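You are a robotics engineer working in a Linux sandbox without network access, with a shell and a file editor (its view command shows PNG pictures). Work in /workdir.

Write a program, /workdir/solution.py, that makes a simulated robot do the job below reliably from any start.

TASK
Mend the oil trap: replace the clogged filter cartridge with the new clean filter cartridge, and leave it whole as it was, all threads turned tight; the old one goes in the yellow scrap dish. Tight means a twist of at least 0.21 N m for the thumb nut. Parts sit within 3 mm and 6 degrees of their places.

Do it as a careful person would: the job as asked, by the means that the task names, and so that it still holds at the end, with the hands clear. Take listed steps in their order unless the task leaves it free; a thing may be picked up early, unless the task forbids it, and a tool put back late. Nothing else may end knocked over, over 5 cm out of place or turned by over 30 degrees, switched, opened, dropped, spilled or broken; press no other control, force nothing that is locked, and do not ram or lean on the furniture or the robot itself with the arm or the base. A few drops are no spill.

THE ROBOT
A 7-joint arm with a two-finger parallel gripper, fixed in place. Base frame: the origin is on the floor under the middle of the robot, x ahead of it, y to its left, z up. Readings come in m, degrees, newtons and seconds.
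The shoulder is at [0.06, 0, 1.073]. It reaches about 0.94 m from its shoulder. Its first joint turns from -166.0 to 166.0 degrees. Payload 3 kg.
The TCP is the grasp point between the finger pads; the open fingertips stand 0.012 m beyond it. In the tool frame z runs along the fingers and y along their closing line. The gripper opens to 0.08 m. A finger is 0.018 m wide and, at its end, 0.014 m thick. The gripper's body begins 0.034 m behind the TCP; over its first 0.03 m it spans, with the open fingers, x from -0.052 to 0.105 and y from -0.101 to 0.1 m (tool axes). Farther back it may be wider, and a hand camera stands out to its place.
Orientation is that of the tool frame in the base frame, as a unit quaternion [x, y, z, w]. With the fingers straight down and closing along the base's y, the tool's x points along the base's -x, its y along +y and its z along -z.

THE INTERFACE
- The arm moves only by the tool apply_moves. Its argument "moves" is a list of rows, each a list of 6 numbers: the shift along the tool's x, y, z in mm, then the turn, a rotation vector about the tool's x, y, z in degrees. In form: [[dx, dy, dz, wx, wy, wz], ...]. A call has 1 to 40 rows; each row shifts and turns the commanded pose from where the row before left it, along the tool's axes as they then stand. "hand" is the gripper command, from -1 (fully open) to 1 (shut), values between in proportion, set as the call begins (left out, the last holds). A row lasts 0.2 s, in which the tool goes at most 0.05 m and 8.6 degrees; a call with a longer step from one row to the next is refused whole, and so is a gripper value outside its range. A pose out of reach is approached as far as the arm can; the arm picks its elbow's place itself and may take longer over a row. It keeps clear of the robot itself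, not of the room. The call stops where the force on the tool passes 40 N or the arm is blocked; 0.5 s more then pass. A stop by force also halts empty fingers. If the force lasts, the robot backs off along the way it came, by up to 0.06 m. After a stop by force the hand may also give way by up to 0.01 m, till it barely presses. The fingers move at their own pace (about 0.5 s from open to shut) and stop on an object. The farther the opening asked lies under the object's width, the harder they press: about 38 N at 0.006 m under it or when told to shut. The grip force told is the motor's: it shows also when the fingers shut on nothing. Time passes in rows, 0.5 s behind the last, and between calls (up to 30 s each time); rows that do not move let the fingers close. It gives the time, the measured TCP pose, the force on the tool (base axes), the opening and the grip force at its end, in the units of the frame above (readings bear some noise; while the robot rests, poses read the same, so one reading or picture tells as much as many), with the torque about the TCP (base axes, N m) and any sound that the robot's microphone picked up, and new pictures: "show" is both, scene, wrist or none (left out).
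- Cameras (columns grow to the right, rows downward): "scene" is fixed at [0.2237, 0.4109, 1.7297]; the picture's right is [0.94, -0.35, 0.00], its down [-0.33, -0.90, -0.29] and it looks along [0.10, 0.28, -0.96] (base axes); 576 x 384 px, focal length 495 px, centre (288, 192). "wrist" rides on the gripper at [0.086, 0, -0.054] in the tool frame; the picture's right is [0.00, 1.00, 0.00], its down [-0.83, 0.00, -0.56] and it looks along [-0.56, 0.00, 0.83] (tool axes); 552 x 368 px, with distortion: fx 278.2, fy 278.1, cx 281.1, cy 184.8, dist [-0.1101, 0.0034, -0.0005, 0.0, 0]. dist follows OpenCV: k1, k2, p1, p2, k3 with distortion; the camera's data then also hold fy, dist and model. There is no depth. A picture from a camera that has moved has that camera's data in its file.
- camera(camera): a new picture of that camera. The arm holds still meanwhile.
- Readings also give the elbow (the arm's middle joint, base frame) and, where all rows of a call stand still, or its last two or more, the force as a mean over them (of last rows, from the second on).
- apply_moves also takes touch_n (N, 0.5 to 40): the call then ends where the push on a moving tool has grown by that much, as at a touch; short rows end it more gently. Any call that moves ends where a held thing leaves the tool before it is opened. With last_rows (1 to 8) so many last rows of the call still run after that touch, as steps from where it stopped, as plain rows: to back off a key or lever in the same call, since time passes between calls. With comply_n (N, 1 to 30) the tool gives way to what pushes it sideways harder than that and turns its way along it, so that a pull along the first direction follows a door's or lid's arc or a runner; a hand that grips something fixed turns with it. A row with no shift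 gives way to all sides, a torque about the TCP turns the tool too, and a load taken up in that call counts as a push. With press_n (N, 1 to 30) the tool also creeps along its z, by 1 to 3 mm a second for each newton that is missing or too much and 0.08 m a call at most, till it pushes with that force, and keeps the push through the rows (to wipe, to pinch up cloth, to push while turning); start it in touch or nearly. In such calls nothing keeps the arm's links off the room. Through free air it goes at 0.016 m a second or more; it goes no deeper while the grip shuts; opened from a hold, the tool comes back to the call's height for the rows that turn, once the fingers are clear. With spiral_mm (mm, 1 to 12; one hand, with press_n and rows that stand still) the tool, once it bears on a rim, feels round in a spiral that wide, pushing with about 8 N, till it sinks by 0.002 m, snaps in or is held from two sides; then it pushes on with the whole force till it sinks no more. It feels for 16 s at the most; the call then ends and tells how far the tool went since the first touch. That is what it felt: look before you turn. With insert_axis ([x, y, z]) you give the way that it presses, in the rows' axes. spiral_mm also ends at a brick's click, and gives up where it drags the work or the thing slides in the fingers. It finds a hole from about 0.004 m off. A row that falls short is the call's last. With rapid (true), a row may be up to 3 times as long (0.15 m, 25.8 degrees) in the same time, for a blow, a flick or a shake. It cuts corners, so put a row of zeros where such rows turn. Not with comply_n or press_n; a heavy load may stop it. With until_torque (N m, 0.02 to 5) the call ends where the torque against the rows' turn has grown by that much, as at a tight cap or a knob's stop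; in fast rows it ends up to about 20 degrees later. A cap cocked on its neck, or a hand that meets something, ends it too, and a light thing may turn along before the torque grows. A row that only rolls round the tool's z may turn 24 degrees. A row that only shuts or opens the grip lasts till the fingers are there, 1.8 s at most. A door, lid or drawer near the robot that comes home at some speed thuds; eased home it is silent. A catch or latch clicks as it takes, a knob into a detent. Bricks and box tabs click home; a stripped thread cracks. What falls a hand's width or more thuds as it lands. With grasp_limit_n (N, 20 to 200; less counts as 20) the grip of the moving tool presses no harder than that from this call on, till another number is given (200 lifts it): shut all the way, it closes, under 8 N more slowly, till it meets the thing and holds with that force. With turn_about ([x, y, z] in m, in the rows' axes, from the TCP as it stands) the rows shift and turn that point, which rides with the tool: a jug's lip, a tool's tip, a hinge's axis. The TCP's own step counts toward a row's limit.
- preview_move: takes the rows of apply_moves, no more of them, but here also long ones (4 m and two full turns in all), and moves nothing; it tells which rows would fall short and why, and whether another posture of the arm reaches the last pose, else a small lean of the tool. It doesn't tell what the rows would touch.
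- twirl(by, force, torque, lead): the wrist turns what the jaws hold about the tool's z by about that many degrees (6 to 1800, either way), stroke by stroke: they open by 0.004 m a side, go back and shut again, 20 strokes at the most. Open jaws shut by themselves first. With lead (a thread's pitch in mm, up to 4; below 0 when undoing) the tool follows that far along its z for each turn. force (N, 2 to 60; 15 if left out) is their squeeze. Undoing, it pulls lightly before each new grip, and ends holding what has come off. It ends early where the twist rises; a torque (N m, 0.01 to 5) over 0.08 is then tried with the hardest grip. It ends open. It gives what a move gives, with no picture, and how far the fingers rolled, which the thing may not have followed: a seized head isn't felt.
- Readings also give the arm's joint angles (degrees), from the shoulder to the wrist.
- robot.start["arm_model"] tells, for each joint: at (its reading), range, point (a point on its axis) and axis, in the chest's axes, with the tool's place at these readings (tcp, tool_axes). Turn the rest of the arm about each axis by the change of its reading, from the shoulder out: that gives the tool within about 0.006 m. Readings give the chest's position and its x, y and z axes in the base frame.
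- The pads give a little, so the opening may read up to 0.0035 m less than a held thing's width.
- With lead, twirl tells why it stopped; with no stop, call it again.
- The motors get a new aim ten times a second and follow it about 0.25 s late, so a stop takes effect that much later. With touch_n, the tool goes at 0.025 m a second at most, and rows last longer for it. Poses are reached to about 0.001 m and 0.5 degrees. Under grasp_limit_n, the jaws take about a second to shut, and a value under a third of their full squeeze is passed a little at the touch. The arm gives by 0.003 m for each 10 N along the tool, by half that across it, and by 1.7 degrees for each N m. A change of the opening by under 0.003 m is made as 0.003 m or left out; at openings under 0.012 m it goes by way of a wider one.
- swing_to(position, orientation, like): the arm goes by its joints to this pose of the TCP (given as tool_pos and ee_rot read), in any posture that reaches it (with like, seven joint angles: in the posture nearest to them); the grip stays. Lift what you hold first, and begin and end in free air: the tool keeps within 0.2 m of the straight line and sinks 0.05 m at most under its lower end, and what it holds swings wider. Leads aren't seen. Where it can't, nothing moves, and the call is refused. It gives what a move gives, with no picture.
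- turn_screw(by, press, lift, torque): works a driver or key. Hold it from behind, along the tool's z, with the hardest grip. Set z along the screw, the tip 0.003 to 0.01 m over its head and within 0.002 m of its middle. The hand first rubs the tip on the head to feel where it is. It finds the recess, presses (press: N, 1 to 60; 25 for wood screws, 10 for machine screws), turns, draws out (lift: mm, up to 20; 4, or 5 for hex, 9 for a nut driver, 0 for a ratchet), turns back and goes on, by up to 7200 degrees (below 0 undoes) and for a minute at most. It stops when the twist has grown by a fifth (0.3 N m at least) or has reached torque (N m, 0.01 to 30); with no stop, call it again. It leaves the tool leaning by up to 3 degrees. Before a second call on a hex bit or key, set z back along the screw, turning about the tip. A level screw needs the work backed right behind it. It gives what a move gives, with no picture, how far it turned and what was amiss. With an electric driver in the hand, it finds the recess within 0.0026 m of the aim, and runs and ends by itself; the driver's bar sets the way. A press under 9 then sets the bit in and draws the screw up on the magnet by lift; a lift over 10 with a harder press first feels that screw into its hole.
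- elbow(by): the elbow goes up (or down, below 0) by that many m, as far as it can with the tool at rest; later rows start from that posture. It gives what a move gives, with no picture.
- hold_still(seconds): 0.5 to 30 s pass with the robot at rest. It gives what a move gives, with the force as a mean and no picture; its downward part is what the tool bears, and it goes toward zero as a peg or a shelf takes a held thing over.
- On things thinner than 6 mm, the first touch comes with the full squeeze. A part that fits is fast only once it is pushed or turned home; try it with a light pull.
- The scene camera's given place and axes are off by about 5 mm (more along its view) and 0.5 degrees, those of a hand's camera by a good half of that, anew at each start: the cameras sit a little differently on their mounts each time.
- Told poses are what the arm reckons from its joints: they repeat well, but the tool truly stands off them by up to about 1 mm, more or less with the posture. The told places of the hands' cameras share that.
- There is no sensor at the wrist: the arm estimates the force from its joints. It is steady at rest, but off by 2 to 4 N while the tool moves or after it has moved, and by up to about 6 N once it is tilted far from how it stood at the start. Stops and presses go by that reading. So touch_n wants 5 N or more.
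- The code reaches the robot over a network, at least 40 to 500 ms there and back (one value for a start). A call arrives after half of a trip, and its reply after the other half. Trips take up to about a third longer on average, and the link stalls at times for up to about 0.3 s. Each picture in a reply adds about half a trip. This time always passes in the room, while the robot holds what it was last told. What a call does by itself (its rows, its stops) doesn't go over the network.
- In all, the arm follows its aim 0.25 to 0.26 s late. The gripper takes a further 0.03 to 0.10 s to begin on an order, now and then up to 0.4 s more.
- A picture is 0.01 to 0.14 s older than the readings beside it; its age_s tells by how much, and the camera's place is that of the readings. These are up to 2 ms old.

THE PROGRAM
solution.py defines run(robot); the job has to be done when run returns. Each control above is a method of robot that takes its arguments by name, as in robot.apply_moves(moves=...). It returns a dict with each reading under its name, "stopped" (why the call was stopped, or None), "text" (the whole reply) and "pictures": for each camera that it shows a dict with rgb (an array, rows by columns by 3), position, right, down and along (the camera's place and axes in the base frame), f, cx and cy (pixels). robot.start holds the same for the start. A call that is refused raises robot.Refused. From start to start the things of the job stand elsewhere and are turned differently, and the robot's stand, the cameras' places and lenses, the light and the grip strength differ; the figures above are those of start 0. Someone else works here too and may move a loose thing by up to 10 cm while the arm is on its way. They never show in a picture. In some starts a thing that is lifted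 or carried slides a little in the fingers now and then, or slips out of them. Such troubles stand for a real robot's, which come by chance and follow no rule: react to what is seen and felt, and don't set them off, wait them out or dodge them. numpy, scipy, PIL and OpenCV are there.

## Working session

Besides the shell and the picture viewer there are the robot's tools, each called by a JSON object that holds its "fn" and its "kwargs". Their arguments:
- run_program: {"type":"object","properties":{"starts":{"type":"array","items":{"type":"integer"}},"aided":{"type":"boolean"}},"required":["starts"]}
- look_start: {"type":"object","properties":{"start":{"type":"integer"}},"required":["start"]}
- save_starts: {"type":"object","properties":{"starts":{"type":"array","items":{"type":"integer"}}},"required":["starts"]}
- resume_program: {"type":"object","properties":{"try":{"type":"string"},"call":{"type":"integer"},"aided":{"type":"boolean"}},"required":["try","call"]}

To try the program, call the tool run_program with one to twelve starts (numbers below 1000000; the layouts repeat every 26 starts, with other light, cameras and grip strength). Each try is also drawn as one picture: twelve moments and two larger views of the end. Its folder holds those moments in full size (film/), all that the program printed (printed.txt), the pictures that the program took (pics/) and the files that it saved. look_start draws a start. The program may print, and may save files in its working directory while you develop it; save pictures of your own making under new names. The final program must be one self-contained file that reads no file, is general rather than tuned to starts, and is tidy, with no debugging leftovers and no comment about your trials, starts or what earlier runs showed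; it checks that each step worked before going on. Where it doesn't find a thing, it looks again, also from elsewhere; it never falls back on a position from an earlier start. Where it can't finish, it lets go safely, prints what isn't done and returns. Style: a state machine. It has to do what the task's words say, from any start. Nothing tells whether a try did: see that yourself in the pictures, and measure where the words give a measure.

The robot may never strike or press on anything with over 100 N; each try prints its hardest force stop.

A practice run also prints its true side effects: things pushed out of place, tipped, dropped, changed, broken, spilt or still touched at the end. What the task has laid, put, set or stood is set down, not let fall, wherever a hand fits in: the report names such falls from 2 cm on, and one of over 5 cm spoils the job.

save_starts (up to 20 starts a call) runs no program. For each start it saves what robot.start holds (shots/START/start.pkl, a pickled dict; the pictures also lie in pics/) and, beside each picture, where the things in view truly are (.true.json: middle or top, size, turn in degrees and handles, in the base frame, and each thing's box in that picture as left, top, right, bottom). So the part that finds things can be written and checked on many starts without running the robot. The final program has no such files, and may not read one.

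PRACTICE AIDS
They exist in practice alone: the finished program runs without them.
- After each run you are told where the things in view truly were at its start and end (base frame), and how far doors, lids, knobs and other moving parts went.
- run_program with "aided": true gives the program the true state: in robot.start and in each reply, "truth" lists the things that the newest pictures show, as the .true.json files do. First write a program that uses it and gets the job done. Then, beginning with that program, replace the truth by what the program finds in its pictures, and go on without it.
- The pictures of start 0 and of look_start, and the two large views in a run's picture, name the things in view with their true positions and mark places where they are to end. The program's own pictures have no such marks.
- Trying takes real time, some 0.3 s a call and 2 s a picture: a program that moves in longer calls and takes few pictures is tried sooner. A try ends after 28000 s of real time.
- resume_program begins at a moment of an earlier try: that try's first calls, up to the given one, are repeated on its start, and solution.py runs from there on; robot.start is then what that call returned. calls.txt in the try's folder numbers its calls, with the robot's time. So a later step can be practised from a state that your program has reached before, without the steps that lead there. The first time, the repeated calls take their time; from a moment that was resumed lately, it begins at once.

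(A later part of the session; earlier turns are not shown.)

```bash
cd /workdir && cat src/h_hand.py
```

```text
# -------------------------------------------------------------- the handling

CLEAR_HEIGHT = BOARD_TOP + 0.14  # what travels above this passes over everything on the board
LOOKOUT_HEIGHT = BOARD_TOP + 0.27
LOOKOUT_ROLLS = (0, 110, -80)
GUARD_FORCE, TOUCH_FORCE, RUBBING_FORCE, DRAGGING_FORCE = 11, 7, 10, 7
SPIRAL_RADIUS = 0.004
WIDTH_TOLERANCE, REST_TOLERANCE, HOME_TOLERANCE = 0.005, 0.005, 0.0025


class Handling:
    """Picks things up, sets them down and seats them; it looks before each of these and checks after it."""

    def __init__(self, robot):
        self.arm, self.bench = Arm(robot), Bench()
        self.eyes = Eyes(robot, self.arm, self.bench)
        self.missing = None  # the thing that the last search has not found

    @property
    def held(self):
        return next((thing for thing in self.bench.things if thing.holder is self.arm), None)

    def grasps(self, thing):
        return abs(self.arm.width - thing.width_for(self.arm.pose)) < WIDTH_TOLERANCE

    def release(self, thing):
        self.arm.fingers(thing.opening_for(self.arm.pose))

    def check_hold(self):
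        if self.held and not self.grasps(self.held):
            raise Trouble(f"the {self.held.name} has slipped out of the fingers")

    def hover(self, tool, height=CLEAR_HEIGHT):
        """The pose, raised where needed so that the hand and what it holds are above a height."""
        lowest = underside(hand_shape(FULL_OPENING), tool)
        if self.held:
            lowest = min(lowest, underside(self.held.shape, tool @ self.held.local))
        return raised(tool, max(0.0, height - lowest))

    def travel(self, goal):
        """Goes straight up until all is clear, and then to a pose that is just as clear."""
        clear = self.hover(self.arm.aim)
        self.arm.go(*[clear] * (not close_by(clear, self.arm.aim)), goal)
        self.check_hold()

    def withdraw(self, height=CLEAR_HEIGHT):
        """Goes straight up with care, from wherever the hand has come to be."""
        self.arm.aim = self.arm.pose
        self.arm.feel(self.hover(self.arm.aim, height), 2 * GUARD_FORCE)

    def straighten(self, aside=0):
        """Brings the arm into its plain posture, well above the things, pointing at the board or aside of it."""
        self.withdraw(LOOKOUT_HEIGHT)
        if close_by(self.hover(self.arm.pose, LOOKOUT_HEIGHT), self.arm.pose, 0.03):
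            toward = self.arm if self.bench.board.pose is None else self.bench.board
            self.arm.straighten(azimuth(toward.pose[:3, 3]) + aside)

    def descend(self, goal):
        """Moves over a pose, and comes down to it with care; the last stretch runs along the fingers' pads."""
        path = [goal]
        if abs(goal[2, 1]) > 0.1:
            path.insert(0, frame(0.025 * (UP - goal[2, 1] * goal[:3, 1])) @ goal)
        self.arm.go(raised(path[0], self.arm.aim[2, 3] - path[0][2, 3]))
        touched = any(self.arm.feel(pose, GUARD_FORCE) for pose in path)
        self.check_hold()
        if touched and self.arm.cramped and lean(goal) < 170:
            self.bench.barred.append(goal)
        if touched:
            raise Trouble("something is in the way of the hand")

    def lookout(self, point, roll, height=LOOKOUT_HEIGHT):
        """A high pose of the tool from which the hand's camera sees all round a point."""
        axes = tool_axes(azimuth(point) + roll)
        return drawn_in(self.hover(frame(point + (height - BOARD_TOP - 0.09) / 2 * axes[:, 0], axes), height))

    def look_down(self, thing, point, roll):
        self.travel(self.lookout(point, roll))
        return self.eyes.spot(self.eyes.view(), thing, point, 0.15)

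    def look_round(self, thing, point, reach, height):
        looks = []
        for roll in LOOKOUT_ROLLS:
            self.travel(self.lookout(point, roll, height))
            view = self.eyes.view()
            looks.append((view, self.eyes.blockers(view, thing)))
        return self.eyes.spot_tumbled(looks, thing, point, reach)

    def look_closely(self, thing):
        """Whether a tumbled thing plainly shows near where it is thought to be; if not, that is left as it was."""
        last = thing.pose
        if self.look_round(thing, thing.middle, 0.05, CLEAR_HEIGHT + 0.01) < PLAIN_TO_SEE:
            thing.put(last)
        return thing.pose is not last

    def sight(self, thing, point, roll):
        """Whether a thing shows round a point. A doubtful sighting counts once another look bears it out."""
        if thing.tumbled:
            return self.look_round(thing, point, 0.16, LOOKOUT_HEIGHT) and self.look_closely(thing)
        support = self.look_down(thing, point, roll)
        if not support or support >= SURE and not thing.shape.glass:
            return bool(support)
        seen = thing.middle
        return self.look_down(thing, seen, 0 if roll else LOOKOUT_ROLLS[1]) and length(thing.middle - seen) < 0.01

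    def seek(self, thing):
        """Looks for a thing from above, first where it was and then all over the board and round it."""
        last, self.missing = thing.pose, None
        views = [] if last is None else [(thing.middle, roll) for roll in LOOKOUT_ROLLS[:1 if thing.tumbled else 3]]
        tiles = carry(self.bench.board.pose, [(x, y, 0) for x in (0, 0.25, -0.25) for y in (-0.11, 0.08)])
        for point, roll in views + [(point, 0) for point in tiles]:
            if self.sight(thing, point, roll):
                return
            thing.put(last)
        self.missing = thing
        raise Trouble(f"the {thing.name} is not to be found")

    def look_again(self, thing):
        """Sees where a thing is that the hand has just moved."""
        if not (self.look_closely(thing) if thing.tumbled else self.eyes.spot(self.eyes.view(), thing)):
            self.seek(thing)

    def reach_round(self, thing, grips):
        """Brings the open fingers round a thing, with the first of the grips; follows it if it has been moved."""
        sighted = thing.holder or thing
        for attempt in range(4):
            grip, pose = next(iter(grips()), None), thing.pose
            if grip is None:
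                raise Trouble(f"the hand cannot get at the {thing.name}")
            self.arm.fingers(thing.opening_for(grip))
            self.travel(drawn_in(self.hover(grip)))
            if not self.eyes.spot(self.eyes.view(), sighted):
                self.seek(sighted)
            elif close_by(thing.follow(grip, pose), grip):
                grip, pose = thing.follow(grip, pose), thing.pose
                self.descend(grip)
                if thing.holder is None and thing is not self.bench.trap and not thing.shape.glass:
                    support, seen = self.eyes.match(self.eyes.view(), thing)
                    if support >= SURE:
                        thing.put(seen)
                    elif support < FOUND and attempt == 0:
                        continue
                if close_by(thing.follow(grip, pose), grip, 0.005):
                    return
        raise Trouble(f"the {thing.name} does not stay where it is seen")

    def clasp(self, thing):
        """Shuts the fingers on a thing, which that brings between their middles."""
        self.arm.fingers(0, thing.squeeze)
        if not self.grasps(thing):
            self.release(thing)
            raise Trouble(f"the fingers have missed the {thing.name}")
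        thing.put(thing.pose, self.arm)
        thing.local[1, 3] -= carry(thing.local, thing.shape.middle)[1]
        if not thing.awry:
            thing.fallen_at = None

    def pick(self, thing, grips=None):
        """Takes a thing up, unless it is in the hand already; a part is drawn off the trap with care."""
        if self.held is thing:
            return
        mounted = thing.holder is self.bench.trap
        self.reach_round(thing, grips or (lambda: self.bench.grips(thing)))
        self.clasp(thing)
        if mounted and self.arm.feel(raised(self.arm.aim, 0.03), GUARD_FORCE + 2):
            raise Trouble(f"the {thing.name} does not come off")

    def line_up(self, thing, goals, target=None):
        """Carries a held thing over the first of the goals that it can be brought to, and sees it and the target
        in one picture. Gives the goal and the tool's pose for it."""
        for _ in range(4):
            ways = ((goal, tool) for goal in goals()
                    for tool in self.bench.holds(thing, thing.local, goal, roll_of(self.arm.pose))[:1])
            goal, tool = next(ways, (None, None))
            if goal is None:
                raise Trouble(f"the {thing.name} cannot be brought to its place as it is held")
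            self.travel(drawn_in(self.hover(tool)))
            goal = self.aim_anew(thing, goal, target)
            if goal is None:
                self.seek(target)
            elif close_by(self.bench.hold_like(thing, goal, tool), tool):
                return goal, self.bench.hold_like(thing, goal, tool)
        raise Trouble(f"the {thing.name} cannot be lined up with its place")

    def aim_anew(self, thing, goal, target):
        """Sees how a thing is held, and gives the goal as the target now stands; None if that does not show."""
        view = self.eyes.view()
        self.eyes.see_held(view, thing)
        if target is None:
            return goal
        local = inverse(target.pose) @ goal
        return target.pose @ local if self.eyes.spot(view, target) else None

    def lower(self, thing, goal, tool):
        """Lowers a held thing until it touches, or clearly below the goal; gives how far above the goal it is."""
        self.arm.go(raised(tool, self.arm.aim[2, 3] - tool[2, 3]))
        self.arm.feel(raised(tool, -0.009), TOUCH_FORCE, slow=0.017)
        self.check_hold()
        return (thing.pose - goal)[2, 3]

    def let_go(self, thing, pose, holder=None):
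        """Opens the fingers, rises, and sees that the thing has stayed behind."""
        in_hand, thing.outlined = thing.local, False
        self.release(thing)
        thing.put(pose, holder)
        self.travel(self.hover(self.arm.aim))
        if thing.tumbled:
            return self.look_again(thing)
        view = self.eyes.view()
        if holder is None and self.eyes.spot(view, thing) \
                or holder and self.eyes.spot(view, holder) and self.eyes.see_seated(view, thing):
            return
        self.arm.fingers(0, thing.squeeze)
        if self.grasps(thing):
            thing.holder, thing.local = self.arm, in_hand
            raise Trouble(f"the {thing.name} has stuck to a finger")
        self.release(thing)
        self.seek(holder or thing)
        if holder and not self.eyes.see_seated(self.eyes.view(), thing):
            self.trace(thing)
            raise Trouble(f"the {thing.name} has not stayed in its place")

    def set_down(self, thing, goals, target=None):
        """Sets a held thing down at a goal; glass may touch early, having slid in the fingers unseen."""
        goal, tool = self.line_up(thing, goals, target)
        if not -REST_TOLERANCE < self.lower(thing, goal, tool) < REST_TOLERANCE + 0.015 * thing.shape.glass:
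            self.bench.blocked.append((thing.shape, goal))
            raise Trouble(f"the {thing.name} does not come to rest at its place")
        self.let_go(thing, goal)

    def park(self, thing):
        self.set_down(thing, lambda: self.bench.parking(thing))

    def carry_trap(self, place):
        """Carries the whole trap by its bar straight to a place, just above the board."""
        arm, trap = self.arm, self.bench.trap
        self.pick(trap, lambda: (grip for grip in self.bench.grips(trap)
                                 if in_reach(place @ inverse(trap.pose) @ grip)))
        tool = place @ inverse(trap.pose) @ arm.pose
        arm.send(arm.rows_through([raised(arm.aim, 0.013), raised(tool, 0.013)], 0.008))
        self.check_hold()
        arm.send(rows_between(arm.aim, raised(arm.aim, -0.013), 0.002))
        self.let_go(trap, upright(*trap.pose[:2, 3], place[2, 3], bearing(trap.pose[:3, 0])))

    def drag(self, thing):
        """Draws a thing that the fingers cannot get round into the open, pressing on it with one of their tips."""
        arm, start, way = self.arm, thing.pose, self.bench.way_out(thing)
        if way is None:
            raise Trouble(f"the hand cannot get at the {thing.name}")
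        touch, place = way
        arm.fingers(FULL_OPENING)
        self.travel(drawn_in(self.hover(touch)))
        if self.eyes.spot(self.eyes.view(), thing) and close_by(thing.pose, start, 0.004, np.inf):
            touch = frame((thing.pose - start)[:3, 3]) @ touch
            self.descend(raised(touch, 0.008))
            if arm.feel(raised(touch, -0.005), TOUCH_FORCE, slow=0.013):
                arm.send(rows_between(arm.aim, frame((place - start)[:3, 3]) @ arm.aim, 0.004),
                         press_n=DRAGGING_FORCE, insert_axis=(-touch[2, :3]).tolist())
                thing.put(place)
            self.withdraw()
        self.look_again(thing)

    def tip_over(self, thing):
        """Lays the bar flat that stands on its edge, with a finger against its top."""
        arm, start = self.arm, thing.pose
        first, last, place = self.bench.push_over(thing)
        arm.fingers(PUSH_OPENING)
        self.travel(drawn_in(self.hover(first)))
        if self.eyes.spot(self.eyes.view(), thing) and close_by(thing.pose, start, 0.004, 5):
            self.descend(first)
            arm.feel(last, TOUCH_FORCE, slow=PUSH_STROKE)
            thing.put(place)
            thing.fallen_at = start
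            self.withdraw()
        self.look_again(thing)

    def shift(self, thing):
        """Moves a thing to a better place; a lying one is set right there if the grip allows it."""
        bench = self.bench
        if bench.push_over(thing):
            return self.tip_over(thing)
        if thing.holder is None and next(bench.grips(thing), None) is None:
            return self.drag(thing)
        self.pick(thing, lambda: bench.righting_grips(thing) or bench.grips(thing))
        self.park(thing)

    def lay_over(self, thing):
        """Lays a thing down that looks upright but stands on its head, so that it can be stood up the right way."""
        def grips():
            with thing.supposed_at(thing.shape.flipped(thing.pose)):
                return self.bench.righting_grips(thing)

        self.pick(thing, grips)
        thing.local = thing.shape.flipped(thing.local)
        self.park(thing)

    def fetch(self, thing, goals):
        """Takes a thing with a grip that can bring it to one of the goals, if need be by way of free places."""
        def serves(held):
            balanced = thing.shape.round or abs(inverse(held)[0, 3]) < 0.02
            return balanced and any(self.bench.holds(thing, held, goal) for goal in goals())

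        def grips():
            return (grip for grip in self.bench.grips(thing) if not thing.awry and serves(inverse(grip) @ thing.pose))

        for _ in range(5):
            if not thing.fallen and serves(thing.local) if self.held is thing else next(grips(), None) is not None:
                break
            self.shift(thing)
        self.pick(thing, grips)

    def trace(self, thing):
        """Finds a thing that has slipped out of the fingers: back on the trap, or lying about."""
        trap, last = self.bench.trap, thing.pose
        thing.put(upright(*thing.middle[:2], BOARD_TOP, bearing(last[:3, 0])))
        thing.fallen_at = None if thing is trap else thing.pose
        self.release(thing)
        self.travel(self.hover(self.arm.aim))
        if thing.seat is not None and length((trap.pose @ thing.seat - last)[:2, 3]) < 0.03:
            view = self.eyes.view()
            if self.eyes.spot(view, trap) and self.eyes.see_fallen_in(view, thing):
                return
        self.seek(thing)

    def put_down_here(self, thing):
        """Lowers what the hand holds until something bears it, and lets go of it there."""
        depth = underside(thing.shape, thing.pose) - BOARD_TOP + 0.02
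        if not self.arm.feel(raised(self.arm.aim, -depth), TOUCH_FORCE, slow=0.03):
            raise Trouble(f"nothing bears the {thing.name}")
        thing.put(thing.pose)
        self.release(thing)

    def rub_home(self, part, goal):
        """Presses a part that has met a rim, and rubs it round in a widening spiral; tells whether it sank home."""
        start, angles = self.arm.aim, np.arange(0, 1441, 36)
        home = min(goal[2, 3] + HOME_TOLERANCE, part.pose[2, 3] - 0.002)
        path = [frame(SPIRAL_RADIUS * angle / angles[-1] * turn("z", angle)[:, 0]) @ start for angle in angles]
        rows = [row_between(*pair) for pair in zip(path, path[1:])]
        for first in range(0, len(rows), 4):
            self.arm.send(rows[first:first + 4], press_n=RUBBING_FORCE, insert_axis=(-start[2, :3]).tolist())
            self.check_hold()
            if part.pose[2, 3] < home:
                self.arm.send([STILL] * 2, press_n=RUBBING_FORCE / 2, insert_axis=(-start[2, :3]).tolist())
                return True
        return False

    def seat(self, part, entry, rest=0.0, push=0):
        """Puts a part on the trap. Above its seat, it first meets the trap at entry and comes to lie at rest."""
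        trap = self.bench.trap

        def goals():
            return [raised(trap.pose @ part.seat, rest)]

        if part.holder is trap and not part.fallen:
            return
        self.fetch(part, goals)
        goal, tool = self.line_up(part, goals, trap)
        self.descend(raised(tool, entry - rest + 0.01))
        goal = self.aim_anew(part, goal, trap)
        if goal is None or not close_by(self.bench.hold_like(part, goal, tool), tool):
            raise Trouble(f"the {part.name} is no longer over its seat")
        height = self.lower(part, goal, self.bench.hold_like(part, goal, tool))
        if height < -REST_TOLERANCE or height > HOME_TOLERANCE and not self.rub_home(part, goal):
            self.withdraw()
            part.fallen_at = part.pose
            self.park(part)
            raise Trouble(f"the {part.name} has not gone home, and is to be gripped afresh")
        if push:
            self.arm.feel(raised(self.arm.aim, -0.012), push - TOUCH_FORCE, slow=0.012)
        self.let_go(part, goal, trap)
```

```bash
cd /workdir && cat src/j_job.py src/i_nuts.py
```

```text
# ------------------------------------------------------------------- the job

STUD_REACH = 0.797  # the upright hand can turn a nut up to this far from the shoulder
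ATTEMPTS = 5  # at each step


class State(Enum):
    SURVEY = "find the things"
    CALIBRATE = "measure the trap"
    READY_CARTRIDGE = "stand the clean cartridge within reach"
    BRING_TRAP_NEAR = "bring the trap within reach"
    UNDO_NUTS = "take off the thumb nuts"
    LIFT_BAR = "take off the clamp bar"
    LIFT_BOWL = "take off the bowl"
    SCRAP_CLOGGED = "put the clogged cartridge in the scrap dish"
    FIT_CLEAN = "fit the clean cartridge"
    GATHER = "gather the fallen parts"
    FIT_BOWL = "fit the bowl"
    FIT_BAR = "fit the clamp bar"
    FIT_NUTS = "screw on the thumb nuts"
    TIGHTEN = "tighten the thumb nuts"
    PUT_TRAP_BACK = "put the trap back"
    INSPECT = "check the work"
    RECOVER = "recover"
    TURN_BOWL = "turn the bowl over"
    GIVE_UP = "give up"
    DONE = "done"


STEPS = list(State)[:list(State).index(State.RECOVER)]


class Job:
    """The state machine. Each state has a method of its name, which gives the next state."""

    def __init__(self, robot):
        self.robot, self.handling = robot, Handling(robot)
        self.arm, self.bench, self.eyes = self.handling.arm, self.handling.bench, self.handling.eyes
        self.threads = Threads(self.handling)
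        self.state = self.step = State.SURVEY
        self.failures = dict.fromkeys(STEPS, 0)
        self.trap_in_scene = self.trap_home = None

    def advance(self):
        if self.state in STEPS:
            self.step = self.state
        try:
            self.state = getattr(self, self.state.name.lower())()
        except (Trouble, self.robot.Refused) as trouble:
            print(f"Trying to {self.step.value}: {trouble}.")
            self.failures[self.step] += 1
            self.state = State.RECOVER if self.failures[self.step] < ATTEMPTS else State.GIVE_UP

    def survey(self):
        bench, eyes = self.bench, self.eyes
        self.arm.note(self.robot.hold_still(seconds=0.5))
        self.arm.aim = self.arm.pose
        for aside in (0, -40, 40):
            if aside:
                self.handling.straighten(aside)
            view = eyes.view("scene")
            if bench.board.pose is not None or eyes.find_board(view):
                for thing in (bench.trap, bench.dish, bench.clean):
                    if thing.pose is None:
                        eyes.spot(view, thing, bench.board.middle, 0.4)
            if all(thing.pose is not None for thing in bench.things):
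                break
        if bench.board.pose is None:
            raise Trouble("the board is not to be found")
        self.trap_in_scene = bench.trap.pose
        return State.CALIBRATE

    def calibrate(self):
        trap, looks = self.bench.trap, []
        self.arm.fingers(FULL_OPENING)
        self.handling.straighten()
        if trap.pose is None:
            self.handling.seek(trap)
        for roll in (-60, 60, 175):
            self.handling.travel(drawn_in(frame((*trap.middle[:2], BOARD_TOP + 0.172),
                                                tool_axes(azimuth(trap.middle) + roll))))
            view = self.eyes.view()
            if not self.eyes.spot(view, trap):
                self.handling.seek(trap)
                raise Trouble("the trap is not where it was")
            looks.append((view, trap.pose))
        if not self.eyes.calibrate(looks):
            raise Trouble("the views of the trap do not agree")
        if self.trap_in_scene is not None and close_by(trap.pose, self.trap_in_scene, 0.025):
            self.eyes.align_scene((trap.pose - self.trap_in_scene)[:3, 3] * (1, 1, 0))
        self.trap_in_scene = None
        for thing in (self.bench.dish, self.bench.clean):
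            if thing.pose is None:
                self.handling.seek(thing)
        return State.READY_CARTRIDGE

    def ready_cartridge(self):
        for _ in range(4):
            if self.handling.held is None and self.bench.handy(self.bench.clean):
                return State.BRING_TRAP_NEAR
            self.handling.shift(self.bench.clean)
        raise Trouble("the clean cartridge does not come to stand")

    def bring_trap_near(self):
        bench = self.bench
        if self.trap_home is None:
            self.trap_home = bench.trap.pose
        if bench.stud_reach(bench.trap.pose) > STUD_REACH:
            self.handling.carry_trap(bench.trap_place())
        if bench.stud_reach(bench.trap.pose) > STUD_REACH:
            raise Trouble("a thumb nut is still out of reach")
        return State.UNDO_NUTS

    def undo_nuts(self):
        for nut in self.bench.nuts:
            if nut.holder is self.bench.trap:
                self.threads.undo(nut)
            self.lay_aside(nut)
        return State.LIFT_BAR

    def lay_aside(self, part):
        """Parks a part. One that has fallen is set right, as far as the hand can get at it for now."""
        bench = self.bench
        for _ in range(5):
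            if part.holder is None and (not part.fallen or bench.handy(part) or not bench.can_get_at(part)):
                break
            self.handling.shift(part)

    def lift_bar(self):
        self.lay_aside(self.bench.bar)
        return State.LIFT_BOWL

    def lift_bowl(self):
        self.lay_aside(self.bench.bowl)
        return State.SCRAP_CLOGGED

    def scrapped(self):
        bench = self.bench
        return bench.clogged.holder is None and bench.inside(bench.dish, bench.clogged.middle) > 0.015

    def scrap_clogged(self):
        """A cartridge that has merely fallen into the dish is taken up again and set down in its middle."""
        bench = self.bench
        if not self.scrapped() or bench.clogged.fallen and next(bench.grips(bench.clogged), None) is not None:
            self.handling.fetch(bench.clogged, bench.dish_places)
            self.handling.set_down(bench.clogged, bench.dish_places, bench.dish)
        if not self.scrapped():
            raise Trouble("the clogged cartridge is not in the dish")
        return State.FIT_CLEAN

    def fit_clean(self):
        self.handling.seat(self.bench.clean, entry=0.018, push=20)
        return State.GATHER

    def gather(self):
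        """While the trap is open, the hand has the most room round it."""
        bench = self.bench
        for part in sorted((bench.bowl, bench.bar, *bench.nuts), key=lambda part: part.holder is None):
            self.lay_aside(part)
        return State.FIT_BOWL

    def fit_bowl(self):
        self.handling.seat(self.bench.bowl, entry=BLOCK_TOP - RECESS_FLOOR)
        return State.FIT_BAR

    def fit_bar(self):
        self.handling.seat(self.bench.bar, entry=STUD_TOP - BAR_SEAT)
        return State.FIT_NUTS

    def fit_nuts(self):
        for nut in self.bench.nuts[::-1]:
            self.handling.seat(nut, entry=STUD_TOP - NUT_SEAT, rest=THREAD_LENGTH)
            if height_of(nut) > 0.0005:
                self.threads.run_down(nut, 0.00025)
        return State.TIGHTEN

    def tighten(self):
        for nut in self.bench.nuts:
            self.threads.tighten(nut)
        for nut in self.bench.nuts:
            self.threads.nip_up(nut)
        return State.PUT_TRAP_BACK

    def put_trap_back(self):
        trap = self.bench.trap
        if not close_by(trap.pose, self.trap_home, 0.01, 6) and self.bench.way_is_free(trap, self.trap_home):
            self.handling.carry_trap(self.trap_home)
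        return State.INSPECT

    def inspect(self):
        bench, handling = self.bench, self.handling
        for thing in (bench.dish, bench.clogged):
            handling.seek(thing)
        if not self.scrapped():
            self.step = State.SCRAP_CLOGGED
            raise Trouble("the clogged cartridge is no longer in the dish")
        handling.seek(bench.trap)
        view = self.eyes.view()
        for part in (bench.bar, *bench.nuts):
            if not self.eyes.see_seated(view, part):
                raise Trouble(f"the {part.name} does not show in its place")
        print("The oil trap is mended, and the clogged cartridge is in the scrap dish.")
        return State.DONE

    def recover(self):
        """Takes stock after a mishap, and goes back to the step that it came in."""
        handling, held = self.handling, self.handling.held
        self.arm.aim = self.arm.pose
        if held and not handling.grasps(held):
            handling.trace(held)
        elif held is self.bench.trap:
            handling.put_down_here(held)
        upside_down = self.bowl_meets_cartridge()
        if self.arm.cramped:
            handling.straighten()
        handling.withdraw()
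        if handling.missing:
            handling.seek(handling.missing)
        return State.TURN_BOWL if upside_down else self.step

    def bowl_meets_cartridge(self):
        """Whether the held bowl bears on top of the fitted cartridge, as it does only with its closed end."""
        bowl, clean = self.bench.bowl, self.bench.clean
        return self.handling.held is bowl and clean.holder is self.bench.trap \
            and close_by(bowl.pose, raised(clean.pose, CLEAN.height + 0.004), 0.01, np.inf)

    def turn_bowl(self):
        self.handling.park(self.bench.bowl)
        self.handling.lay_over(self.bench.bowl)
        return State.FIT_BOWL

    def give_up(self):
        """Sets down what the hand holds, draws the hand back, and tells what is left to do."""
        handling, held = self.handling, self.handling.held
        self.arm.aim = self.arm.pose
        for set_down in [handling.shift] * 2 * (held is not self.bench.trap) + [handling.put_down_here]:
            with suppress(Trouble, self.robot.Refused):
                if handling.held and handling.grasps(held):
                    set_down(held)
        with suppress(self.robot.Refused):
            if not (handling.held and handling.grasps(held)):
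                self.arm.fingers(max(self.arm.width, FULL_OPENING / 2))
            handling.withdraw(LOOKOUT_HEIGHT)
        print("Not done:", "; ".join(step.value for step in STEPS[STEPS.index(self.step):]) + ".")
        return State.DONE


def run(robot):
    job = Job(robot)
    while job.state is not State.DONE:
        job.advance()


# ------------------------------------------------------------------ the nuts

STROKE_ROLLS = (-75, 165)  # a stroke turns the hand from one of these rolls to the other
STROKE = STROKE_ROLLS[1] - STROKE_ROLLS[0]
# N m, all above the 0.21 asked for. Where the fingers slip on a tight nut, the next one is tried.
TIGHTENING_TORQUES = (0.3, 0.3, 0.3, 0.27, 0.24, 0.24, 0.225, 0.225)
TORQUE_LIMIT = 0.5  # spares the thread


def height_of(nut):
    """How far above its seat a nut is on its stud."""
    return (nut.local - nut.seat)[2, 3]


class Threads:
    """Turns the thumb nuts stroke by stroke, and follows their height with the hand's camera."""

    def __init__(self, handling):
        self.handling = handling
        self.arm, self.bench, self.eyes = handling.arm, handling.bench, handling.eyes
        self.seats_gauged = set()
        self.centred = True  # whether the last stroke ran true

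    def reach_round(self, nut, roll):
        self.handling.reach_round(nut, lambda: [self.bench.grip(nut, azimuth(nut.middle) + roll, 0)])

    def swing(self, nut, roll):
        """Opens the fingers and turns them round the nut."""
        self.arm.fingers(nut.width + 0.012, then=self.arm.rolling(roll - self.arm.roll))

    def gauge(self, nut, rolls):
        """Measures a nut from both ends of a stroke, and centres the fingers on it."""
        looks = []
        for roll in rolls:
            self.swing(nut, roll)
            view = self.eyes.view()
            looks.append((view, self.eyes.blockers(view, nut)))
        pose = self.eyes.gauge(looks, nut)
        if pose is None:
            raise Trouble(f"the {nut.name} does not show on its stud")
        shift = (pose - nut.pose)[:3, 3]
        self.bench.trap.put(frame(shift * (1, 1, 0)) @ self.bench.trap.pose)
        nut.local = raised(nut.local, shift[2])
        if nut.name not in self.seats_gauged:
            self.seats_gauged.add(nut.name)
            nut.seat = nut.local
        self.arm.go(self.bench.grip(nut, heading_of(self.arm.aim), 0))

    def stroke(self, nut, degrees, press=0.0):
        """Grips the nut and turns it, anticlockwise from above, along its thread."""
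        rise, push = degrees / 360 * THREAD_PITCH, [[0.0, 0.0, 1000 * press, 0.0, 0.0, 0.0]] * bool(press)
        free = self.arm.fingers(0, then=push + self.arm.rolling(degrees, rise) + list(np.negative(push).tolist()))
        if not free or not self.handling.grasps(nut):
            self.handling.release(nut)
            raise Trouble(f"the {nut.name} does not turn")
        nut.local = raised(nut.local, rise)
        self.centred = length((self.arm.pose - self.arm.aim)[:2, 3]) < 0.002

    def comes_off(self, nut):
        """Grips the nut and pulls lightly; if it follows, it is in the hand."""
        self.arm.fingers(0)
        start, gripping = self.arm.aim, self.arm.pose
        self.arm.send(rows_between(start, raised(start, 0.003), 0.002))
        if (self.arm.pose - gripping)[2, 3] > 0.0022 and self.handling.grasps(nut):
            nut.holder, nut.local, nut.fallen_at = self.arm, inverse(gripping) @ nut.pose, None
            return True
        self.arm.send(rows_between(self.arm.aim, start, 0.002))
        return False

    def undo(self, nut):
        """Turns a nut off its stud and ends with it in the hand."""
        self.reach_round(nut, STROKE_ROLLS[1])
        for count in range(18):
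            if count % 3 and self.centred:
                self.swing(nut, STROKE_ROLLS[0])
            else:
                self.gauge(nut, STROKE_ROLLS[::-1])
            if height_of(nut) > THREAD_LENGTH - THREAD_PITCH / 4 and self.comes_off(nut):
                return
            self.stroke(nut, STROKE)
        self.handling.release(nut)
        raise Trouble(f"the {nut.name} does not come off its thread")

    def run_down(self, nut, height):
        """Turns a nut down its stud to a height above its seat; it is pressed until the thread has taken."""
        self.reach_round(nut, STROKE_ROLLS[0])
        taken = False
        for count in range(24):
            if count % 3 and self.centred and taken:
                self.swing(nut, STROKE_ROLLS[1])
            else:
                self.gauge(nut, STROKE_ROLLS)
                taken = height_of(nut) < THREAD_LENGTH - THREAD_PITCH / 2
            degrees = (height_of(nut) - height) / THREAD_PITCH * 360
            if degrees > 20:
                self.stroke(nut, -min(degrees, STROKE), 0.0 if taken else 0.0015)
            if degrees <= STROKE:
                return self.handling.release(nut)
        self.handling.release(nut)
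        raise Trouble(f"the {nut.name} does not go down its thread")

    def twirl(self, nut, torque):
        """Turns a nut on by half a turn at most; tells whether it is down and the wrist has felt the torque."""
        self.reach_round(nut, STROKE_ROLLS[0])
        self.gauge(nut, STROKE_ROLLS)
        reply = self.arm.robot.twirl(by=180, lead=1000 * THREAD_PITCH, torque=torque, force=15)
        self.arm.note(reply)
        self.handling.withdraw()
        self.swing(nut, np.clip(self.arm.roll, *STROKE_ROLLS))
        return "rose to the torque" in reply["text"] and height_of(nut) < 2 * THREAD_PITCH

    def tighten(self, nut):
        if not any(self.twirl(nut, torque) for torque in TIGHTENING_TORQUES):
            raise Trouble(f"the {nut.name} has not come tight")
        nut.local = nut.seat

    def nip_up(self, nut):
        """The wrist feels the torque only roughly, so a tight nut is turned on until the fingers slip over it."""
        self.twirl(nut, TORQUE_LIMIT)
        nut.local = nut.seat
```

```bash
cd /workdir && cat src/a_geom.py src/b_parts.py
```

```text
from contextlib import contextmanager, suppress
from copy import copy
from enum import Enum
from functools import cache, cached_property
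from itertools import islice, product

import cv2
import numpy as np
from scipy.spatial.transform import Rotation


# ------------------------------------------------------------------ geometry

UP = np.array([0.0, 0.0, 1.0])


def turn(axis, degrees):
    return Rotation.from_euler(axis, degrees, degrees=True).as_matrix()


def tilted(degrees):
    """Axes whose z leans toward the base's x by an angle, while their own x stays level."""
    return turn("zy", (90, degrees))


def frame(position=(0, 0, 0), axes=np.eye(3)):
    pose = np.eye(4)
    pose[:3, :3], pose[:3, 3] = axes, position
    return pose


def upright(x, y, z, yaw=0.0):
    return frame((x, y, z), turn("z", yaw))


def nudge(step):
    """The pose of a shift (m) and a rotation vector (degrees)."""
    return frame(step[:3], Rotation.from_rotvec(step[3:], degrees=True).as_matrix())


def inverse(pose):
    return frame(-pose[:3, :3].T @ pose[:3, 3], pose[:3, :3].T)


def step_between(pose, other):
    step = inverse(pose) @ other
    return np.r_[step[:3, 3], Rotation.from_matrix(step[:3, :3]).as_rotvec(degrees=True)]


def blend(pose, other, share):
    return pose @ nudge(step_between(pose, other) * share)


def close_by(pose, other, distance=0.008, angle=8):
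    step = step_between(pose, other)
    return length(step[:3]) < distance and length(step[3:]) < angle


def carry(pose, points):
    return np.asarray(points) @ pose[:3, :3].T + pose[:3, 3]


def carry_all(poses, points):
    return np.einsum("nij,pj->npi", poses[:, :3, :3], points, optimize=True) + poses[:, None, :3, 3]


def raised(pose, height):
    return frame(UP * height) @ pose


def length(vectors):
    return np.linalg.norm(vectors, axis=-1)


def bearing(vector):
    return np.degrees(np.arctan2(vector[1], vector[0]))


def wrap(degrees, period=360.0):
    return (degrees + period / 2) % period - period / 2


def lean(pose):
    """Degrees between a pose's z axis and the vertical."""
    return np.degrees(np.arccos(np.clip(pose[2, 2], -1, 1)))


class Solid:
    """A prism along z over a rounded rectangle: a box, a cylinder or a tray."""

    def __init__(self, foot, top, half=(0, 0), radius=0.0, at=(0, 0)):
        self.foot, self.top, self.radius = foot, top, radius
        self.half, self.at = np.array(half, float), np.array(at, float)

    def moved(self, shift):
        return Solid(self.foot + shift[2], self.top + shift[2], self.half, self.radius, self.at + shift[:2])

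    def beside(self, points):
        out = np.abs(points[..., :2] - self.at) - self.half
        return length(np.maximum(out, 0)) + np.minimum(out.max(-1), 0) - self.radius

    def distance(self, points):
        return np.maximum(self.beside(points), np.maximum(self.foot - points[..., 2], points[..., 2] - self.top))

    def hides(self, points, eye, margin):
        """Whether the prism, grown by a margin, lies between the points and the eye."""
        ways = eye - points + 1e-9
        ends = (np.array([self.foot - margin, self.top + margin]) - points[:, 2:]) / ways[:, 2:]
        level = length(ways[:, :2])
        nearest = ((self.at - points[:, :2]) * ways[:, :2]).sum(1) / level ** 2
        reach = (length(self.half) + self.radius + margin) / level
        first = np.max([ends.min(1), nearest - reach, 0.001 / length(ways)], 0)
        last = np.min([ends.max(1), nearest + reach, np.ones(len(points))], 0)
        path = points + np.linspace(first, last, 11)[..., None] * ways
        return (first < last) & (self.beside(path) < margin).any(0)

    def rim(self, z, spacing):
        """Line pieces (middle, direction) round the prism at a height."""
        middles, ways = [], []
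        for quarter in range(4):
            spin = turn("z", 90 * quarter)[:2, :2]
            across, along = np.roll(self.half, quarter)
            for share in shares(2 * along, spacing):
                middles.append(spin @ (across + self.radius, along * (2 * share - 1)))
                ways.append(spin[:, 1])
            for share in shares(self.radius * np.pi / 2, spacing):
                out = turn("z", 90 * share)[:2, :2]
                middles.append(spin @ ((across, along) + self.radius * out[:, 0]))
                ways.append(spin @ out[:, 1])
        return np.insert(np.array(middles) + self.at, 2, z, 1), np.insert(np.array(ways), 2, 0, 1)

    def flanks(self, eye, spacing):
        """Line pieces of the two sides that bound a cylinder as seen from the eye."""
        sight = eye[:2] - self.at
        swing = np.degrees(np.arccos(min(1.0, self.radius / length(sight))))
        middles = [(*(self.at + self.radius * turn("z", bearing(sight) + side * swing)[:2, 0]),
                    self.foot + share * (self.top - self.foot))
                   for side in (-1, 1) for share in shares(self.top - self.foot, spacing)]
        return np.array(middles), np.tile(UP, (len(middles), 1))


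def shares(span, spacing):
    count = int(np.ceil(span / spacing))
    return (np.arange(count) + 0.5) / max(count, 1)


class Shape:
    """The solids that a thing fills, and the edges and the colour by which a camera knows it."""

    def __init__(self, solids, lines=(), flanks=(), spots=(), paint=None, glass=False, crisp=0.85):
        self.solids, self.lines, self.flanks = solids, list(lines), flanks
        self.spots, self.paint, self.glass = np.array(spots), paint, glass
        self.crisp = crisp  # the support that a good picture gives its outline
        self.round = bool(flanks)
        self.height = max(solid.top for solid in solids)
        self.middle = UP * (self.height + min(solid.foot for solid in solids)) / 2
        self.span = max(length(np.abs(solid.at) + solid.half) + solid.radius for solid in solids)
        self.half_width = max(solid.half[1] + solid.radius for solid in solids)

    @cached_property
    def skin(self):
        return np.vstack([solid.rim(z, 0.008)[0] for solid in self.solids
                          for z in np.linspace(solid.foot, solid.top, 2 + int((solid.top - solid.foot) / 0.025))])

    def lies(self, pose):
        """Whether it is on its side at a pose."""
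        return abs(pose[2, 2]) < (0.55 if self.round else abs(pose[2, 1]))

    def flipped(self, pose):
        return pose @ frame(2 * self.middle, turn("y", 180))

    def levelled(self, pose):
        """A pose, turned about the shape's middle until it stands or lies level."""
        upward = pose[2, 2] * pose[:3, 2]
        if self.lies(pose):
            upward = UP - pose[2, 2] * pose[:3, 2] if self.round else pose[2, 1] * pose[:3, 1]
        pivot = frame(carry(pose, self.middle), turn("z", bearing(upward)))
        return pivot @ frame(axes=turn("y", -bearing((upward[2], length(upward[:2]))))) @ inverse(pivot) @ pose

    def with_part(self, shape, place, outlined):
        """This shape with an upright part on it, whose edges may count as its own."""
        whole = copy(self)
        whole.solids = self.solids + [solid.moved(place[:3, 3]) for solid in shape.solids]
        if outlined:
            whole.lines = self.lines + [(carry(place, points), ways @ place[:3, :3].T) for points, ways in shape.lines]
        return whole

    def distance(self, points):
        return np.min([solid.distance(points) for solid in self.solids], axis=0)

    def hides(self, points, eye, margin=-0.0002):
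        """Whether the shape lies between the points and the eye (all in its own frame)."""
        return np.any([solid.hides(points, eye, margin) for solid in self.solids], axis=0)

    def edges(self, eye):
        """The edge pieces that show from the eye; of glass only the outer contour."""
        pieces = self.lines + [solid.flanks(eye, 0.002) for solid in self.flanks]
        points, ways = (np.vstack(column) for column in zip(*pieces))
        keep = ~self.hides(points, eye)
        if self.glass:
            keep &= ~self.hides(points, 2 * points - eye)
        return points[keep], ways[keep]


def gap(shape, pose, other, other_pose):
    """The room between two shapes; below 0 where they overlap."""
    between = inverse(other_pose) @ pose
    return min(other.distance(carry(between, shape.skin)).min(),
               shape.distance(carry(inverse(between), other.skin)).min())


def underside(shape, pose):
    return carry(pose, shape.skin)[:, 2].min()


# ----------------------------------------------------------------- the things
# Each thing's frame stands in the middle of its foot; lengths are in metres.

def ramp(value, low, high):
    return np.clip((value - low) / (high - low), 0, 1)


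def tones(rgb):
    """Brightness, blueness and greenness of colours."""
    red, green, blue = np.moveaxis(np.log(rgb + 6.0), -1, 0)
    return rgb[..., 1], blue - red, green - (red + blue) / 2


def slate(light, blue, green):
    return ramp(blue, -0.12, -0.02) * ramp(blue, 0.75, 0.6) * ramp(light, 165, 145) * ramp(light, 40, 55) \
        * ramp(np.abs(green), 0.12, 0.08)


def cobalt(light, blue, green):
    return ramp(blue, 0.1, 0.55) * ramp(light, 35, 50)


def yellow(light, blue, green):
    return ramp(green, 0.13, 0.22) * ramp(blue, -0.3, -0.5)


def pale(light, blue, green):
    return ramp(light, 85, 130) * ramp(blue, -0.5, -0.35) * ramp(np.abs(green), 0.12, 0.07)


def charcoal(light, blue, green):
    return ramp(light, 150, 120) * ramp(blue, 0.2, 0.05) * ramp(blue, -0.55, -0.4) * ramp(np.abs(green), 0.14, 0.08)


def ashen(light, blue, green):
    return ramp(light, 15, 30) * ramp(blue, 0.2, 0.08) * ramp(blue, -0.6, -0.45) * ramp(np.abs(green), 0.13, 0.08)


def smoky(light, blue, green):
    return ramp(blue, -0.45, -0.3) * ramp(light, 200, 170) * ramp(light, 30, 45) * ramp(green, -0.08, 0.03)


def brown(light, blue, green):
    return ramp(blue, -0.1, -0.3) * ramp(green, 0.2, 0.13)


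def mint(light, blue, green):
    return ramp(green, 0.06, 0.1) * ramp(blue, -0.55, -0.45)


def ring(radius, z, spacing=0.002, at=(0, 0)):
    return Solid(z, z, radius=radius, at=at).rim(z, spacing)


def patch(half_x, half_y, z, count=(4, 3)):
    return [(x, y, z) for x in np.linspace(-half_x, half_x, count[0]) for y in np.linspace(-half_y, half_y, count[1])]


BOARD_TOP = 0.728
BOARD_THICKNESS = 0.008
STUD_SPACING = 0.056
STUD_TOP = 0.117
BLOCK_TOP = 0.0344
RECESS_FLOOR = 0.027
BAR_SEAT = 0.093
NUT_SEAT = 0.105
THREAD_LENGTH = 0.007
THREAD_PITCH = 0.00125
DISH_FLOOR = 0.004
FINGERTIP = 0.012


def board_shape():
    slab = Solid(-BOARD_THICKNESS, 0, (0.25, 0.155))
    return Shape([slab], [slab.rim(0, 0.01)], spots=patch(0.235, 0.14, 0, (9, 6)), paint=slate)


def leaflet_shape():
    """The leaflet leans back from its foot, behind the board; the board's y points away from the robot."""
    return Shape([Solid(0, top, (0.25, 0.01), at=(0, y)) for y, top in ((0.01, 0.04), (0.035, 0.11), (0.065, 0.26))])


def base_shape():
    block = Solid(0, BLOCK_TOP, (0.078, 0.046))
    barbs = Solid(0.01, 0.026, (0.101, 0.007))
    studs = [Solid(BLOCK_TOP, STUD_TOP, radius=0.004, at=(side * STUD_SPACING, 0)) for side in (-1, 1)]
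    lines = [block.rim(BLOCK_TOP, 0.003), block.rim(0, 0.006), ring(0.0305, BLOCK_TOP, 0.004)]
    return Shape([block, barbs, *studs], lines, spots=patch(0.06, 0.037, BLOCK_TOP, (4, 2)), paint=pale, crisp=0.75)


def bar_shape():
    bar = Solid(0, 0.012, (0.071, 0.013))
    holes = [ring(0.0058, 0.012, 0.0015, (side * STUD_SPACING, 0)) for side in (-1, 1)]
    return Shape([bar], [bar.rim(0.012, 0.002), bar.rim(0, 0.003), *holes], spots=patch(0.035, 0.007, 0.012, (5, 2)),
                 paint=cobalt)


def nut_shape():
    head, hub = Solid(0.005, 0.015, radius=0.0141), Solid(0, 0.005, radius=0.008)
    lines = [head.rim(0.015, 0.0015), head.rim(0.005, 0.002), ring(0.0045, 0.015, 0.001), ring(0.0045, 0, 0.001)]
    return Shape([head, hub], lines, [head], ring(0.009, 0.015, 0.008)[0], charcoal, crisp=0.58)


def cartridge_shape(paint):
    caps = [Solid(0, 0.0033, radius=0.0189), Solid(0.0467, 0.05, radius=0.0189)]
    pleats = Solid(0.0033, 0.0467, radius=0.0183)
    lines = [ring(0.0189, z) for z in (0, 0.0467, 0.05)] + [ring(0.0073, z) for z in (0, 0.05)]
    spots = np.vstack([ring(0.011, z, 0.02)[0] for z in (0.012, 0.03, 0.046)])
    return Shape([*caps, pleats], lines, [pleats], spots, paint, crisp=0.6)


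def bowl_shape():
    wall, crown = Solid(0, 0.0615, radius=0.029), Solid(0.0615, 0.066, radius=0.0255)
    lines = [wall.rim(0, 0.002), wall.rim(wall.top, 0.002), crown.rim(crown.top, 0.002)]
    spots = np.vstack([ring(0.018, z, 0.02)[0] for z in (0.015, 0.035, 0.055)])
    return Shape([wall, crown], lines, [wall], spots, smoky, glass=True, crisp=0.36)


def dish_shape():
    tray = Solid(0, 0.024, (0.032, 0.047), 0.018)
    return Shape([tray], [tray.rim(0.024, 0.004)], spots=patch(0.025, 0.04, 0.016), paint=yellow)


def finger_solids(opening):
    """Each finger steps outward from its pad toward the gripper's body."""
    steps = ((-0.005, FINGERTIP, 0, 0.0137), (-0.012, -0.005, 0.009, 0.0195), (-0.019, -0.012, 0.012, 0.024),
             (-0.034, -0.019, 0.004, 0.027))
    return [Solid(foot, top, (0.009, (far - near) / 2), at=(0, side * (opening + near + far) / 2))
            for side in (-1, 1) for foot, top, near, far in steps]


@cache
def hand_shape(opening):
    body = Solid(-0.11, -0.035, (0.018, 0.09), 0.01)
    plug = Solid(-0.11, -0.05, (0.012, 0.017), at=(-0.04, 0))
    camera = Solid(-0.11, -0.05, (0.038, 0.016), at=(0.067, 0))
    wrist = Solid(-0.25, -0.11, radius=0.06)
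    return Shape([*finger_solids(opening), body, plug, camera, wrist])


BOARD, BASE, BAR, NUT, BOWL, DISH = board_shape(), base_shape(), bar_shape(), nut_shape(), bowl_shape(), dish_shape()
CLEAN, CLOGGED, LEAFLET = cartridge_shape(ashen), cartridge_shape(brown), leaflet_shape()
PEG = Shape([Solid(0, 0.006, radius=0.012, at=(0.162, -0.07))])  # in the board's frame
```

```bash
cd /workdir && ls runs/070_start312 && cat dev/r.py && cat dev/lg && tail -40 runs/070_start312/printed.txt
```

```text
calls.txt
film
film.png
log.txt
mat.pkl
pics
printed.txt
raw.pk
solution.py
st_000_SURVEY.pkl
st_002_CALIBRATE.pkl
st_012_READY_CARTRIDGE.pkl
st_042_BRING_TRAP_NEAR.pkl
st_042_UNDO_NUTS.pkl
st_154_LIFT_BAR.pkl
st_169_LIFT_BOWL.pkl
st_183_SCRAP_CLOGGED.pkl
st_197_FIT_CLEAN.pkl
st_206_RECOVER.pkl
st_221_FIT_CLEAN.pkl
st_228_RECOVER.pkl
st_229_FIT_CLEAN.pkl
st_229_RECOVER.pkl
st_230_FIT_CLEAN.pkl
st_230_RECOVER.pkl
st_231_FIT_CLEAN.pkl
st_231_GIVE_UP.pkl
v_002.pkl
v_008.pkl
v_010.pkl
v_012.pkl
v_015.pkl
v_018.pkl
v_022.pkl
v_027.pkl
v_030.pkl
v_033.pkl
v_037.pkl
v_042.pkl
v_045.pkl
v_049.pkl
v_051.pkl
v_055.pkl
v_057.pkl
v_063.pkl
v_065.pkl
v_073.pkl
v_075.pkl
v_083.pkl
v_085.pkl
v_095.pkl
v_100.pkl
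v_103.pkl
v_107.pkl
v_109.pkl
v_117.pkl
v_119.pkl
v_127.pkl
v_129.pkl
v_137.pkl
v_139.pkl
v_149.pkl
v_154.pkl
v_158.pkl
v_164.pkl
v_169.pkl
v_172.pkl
v_178.pkl
v_183.pkl
v_186.pkl
v_192.pkl
v_197.pkl
v_201.pkl
v_204.pkl
v_210.pkl
v_212.pkl
v_214.pkl
v_216.pkl
v_218.pkl
v_220.pkl
v_224.pkl
v_227.pkl
"offline replay: J,v = at('020_start3', 18)"
import sys,os,subprocess; sys.path.insert(0,'/workdir/dev')
import pickle,glob,json,time,numpy as np,cv2
src=''.join(open(f).read() for f in sorted(glob.glob('/workdir/src/*.py')))+open('/workdir/dev/hooks.py').read()
exec(compile(src,'prog','exec'),globals())
print=_print
np.set_printoptions(precision=2,suppress=True,linewidth=200)
class FakeRobot:
    start=dict(tool_pos=[0,0,1],ee_rot=[0,1,0,0],width=0.08); start['joint angles']=[0]*7
    class Refused(Exception): pass
def at(run,n):
    d=f'/workdir/runs/{run}'; s=pickle.load(open(f'{d}/v_{n:03d}.pkl','rb')); J=Dev.job=Job(FakeRobot()); restore(J,s,d); Dev.truth=s['truth']
    vs=[r[0] for r in raw(run) if r[1]=="camera"]; f=sorted(glob.glob(f"{d}/pics/*.json"),key=lambda f:int(os.path.basename(f).split("_")[0]))[vs.index(n)-len(vs)]
    P=json.load(open(f)); P['rgb']=cv2.imread(f[:-4]+'png')[:,:,::-1]
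    v=View(P); v.raw=P['rgb']; v.told=v.pose.copy(); v.pose=v.pose@J.eyes.corrections[s['camera']]; v.truth=s['truth']
    return J,v
def views(run): return sorted(int(os.path.basename(f)[2:-4]) for f in glob.glob(f'/workdir/runs/{run}/v_*.pkl'))
def true_pose(thing):
    ts=[t for t in Dev.truth if t['name']==TRUE[thing.name]]
    if not ts: return None
    t=min(ts,key=lambda t:length(thing.middle-t.get('centre',t.get('top'))))
    return upright(*(np.array(t['centre'])-thing.shape.middle),t['yaw'])
def draw(sightings,x,scale=3,im=None):
    v=sightings[0].view
    if im is None: im=cv2.resize(v.raw[:,:,::-1].copy(),None,fx=scale,fy=scale,interpolation=cv2.INTER_CUBIC)
    for s in sightings:
        m=s.misfit(x); px=s.view.pixels(carry(s.placed(x),s.points))
        for p,e,t in zip(px,m,s.trust):
            cv2.circle(im,tuple(int(round(c*16)) for c in (p+0.5)*scale-0.5),16,(0,255,0) if abs(e)<0.7 and t>0.4 else (0,255,255) if abs(e)<1.5 and t>0.2 else (0,0,255),-1,cv2.LINE_AA,4)
    return im
def overlay(v,shape,pose,bl=(),scale=3,im=None):
    I=inverse(v.pose); s=Sighting(v,shape,lambda x:I@pose,[(a,I@b) for a,b in bl]); s.measure(0,2)
    return draw([s],0,scale,im=im)
def cut(im,v,p,r=70,scale=3):
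    c=np.clip(v.project(np.array(p)),r,[v.rgb.shape[1]-r,v.rgb.shape[0]-r]).astype(int)
    return im[(c[1]-r)*scale:(c[1]+r)*scale,(c[0]-r)*scale:(c[0]+r)*scale]
def sheet(ims,cols,out='/tmp/a.png'):
    H=max(i.shape[0] for i in ims);W=max(i.shape[1] for i in ims)
    ims=[np.pad(i,((0,H-i.shape[0]),(0,W-i.shape[1]),(0,0))) for i in ims]
    while len(ims)%cols: ims.append(ims[0]*0)
    cv2.imwrite(out,np.vstack([np.hstack(ims[i:i+cols]) for i in range(0,len(ims),cols)]))
@cache
def raw(run):
    f=open(f'/workdir/runs/{run}/raw.pk','rb'); out=[]
    while True:
        try: out.append(pickle.load(f))
        except EOFError: return out
def st(run,name):
    d=f'/workdir/runs/{run}'; s=pickle.load(open(glob.glob(f'{d}/st_{name}*.pkl')[0],'rb')); J=Dev.job=Job(FakeRobot()); restore(J,s,d); Dev.truth=s['truth']; return J
#!/bin/bash
# lg run from to [all]
awk -v a=$2 -v b=$3 -v all=$4 '{n=substr($1,2)+0} n>=a && n<=b && (all!="" || $3!=".")' /workdir/runs/$1/log.txt | sed -e 's/  */ /g' -e 's/tilt 0.0\/0 //' -e 's/ ([0-9.]*s)$//' -e "s/'grasp_limit_n'/gl/" -e 's/ \[\]$//' -e 's/thumb nut/nut/' | cut -c1-${W:-200}
Trying to fit the clean cartridge: the arm did not get where it was sent (stopped in row 4: the held thing left the tool; the commanded pose is now the measured one).
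Trying to fit the clean cartridge: the clean cartridge cannot be brought to its place as it is held.
Trying to fit the clean cartridge: the clean cartridge cannot be brought to its place as it is held.
Trying to fit the clean cartridge: the clean cartridge cannot be brought to its place as it is held.
Trying to fit the clean cartridge: the clean cartridge cannot be brought to its place as it is held.
Not done: fit the clean cartridge; gather the fallen parts; fit the bowl; fit the clamp bar; screw on the thumb nuts; tighten the thumb nuts; put the trap back; check the work.
calls 236 sim 531s real 753s cpu 81s
```

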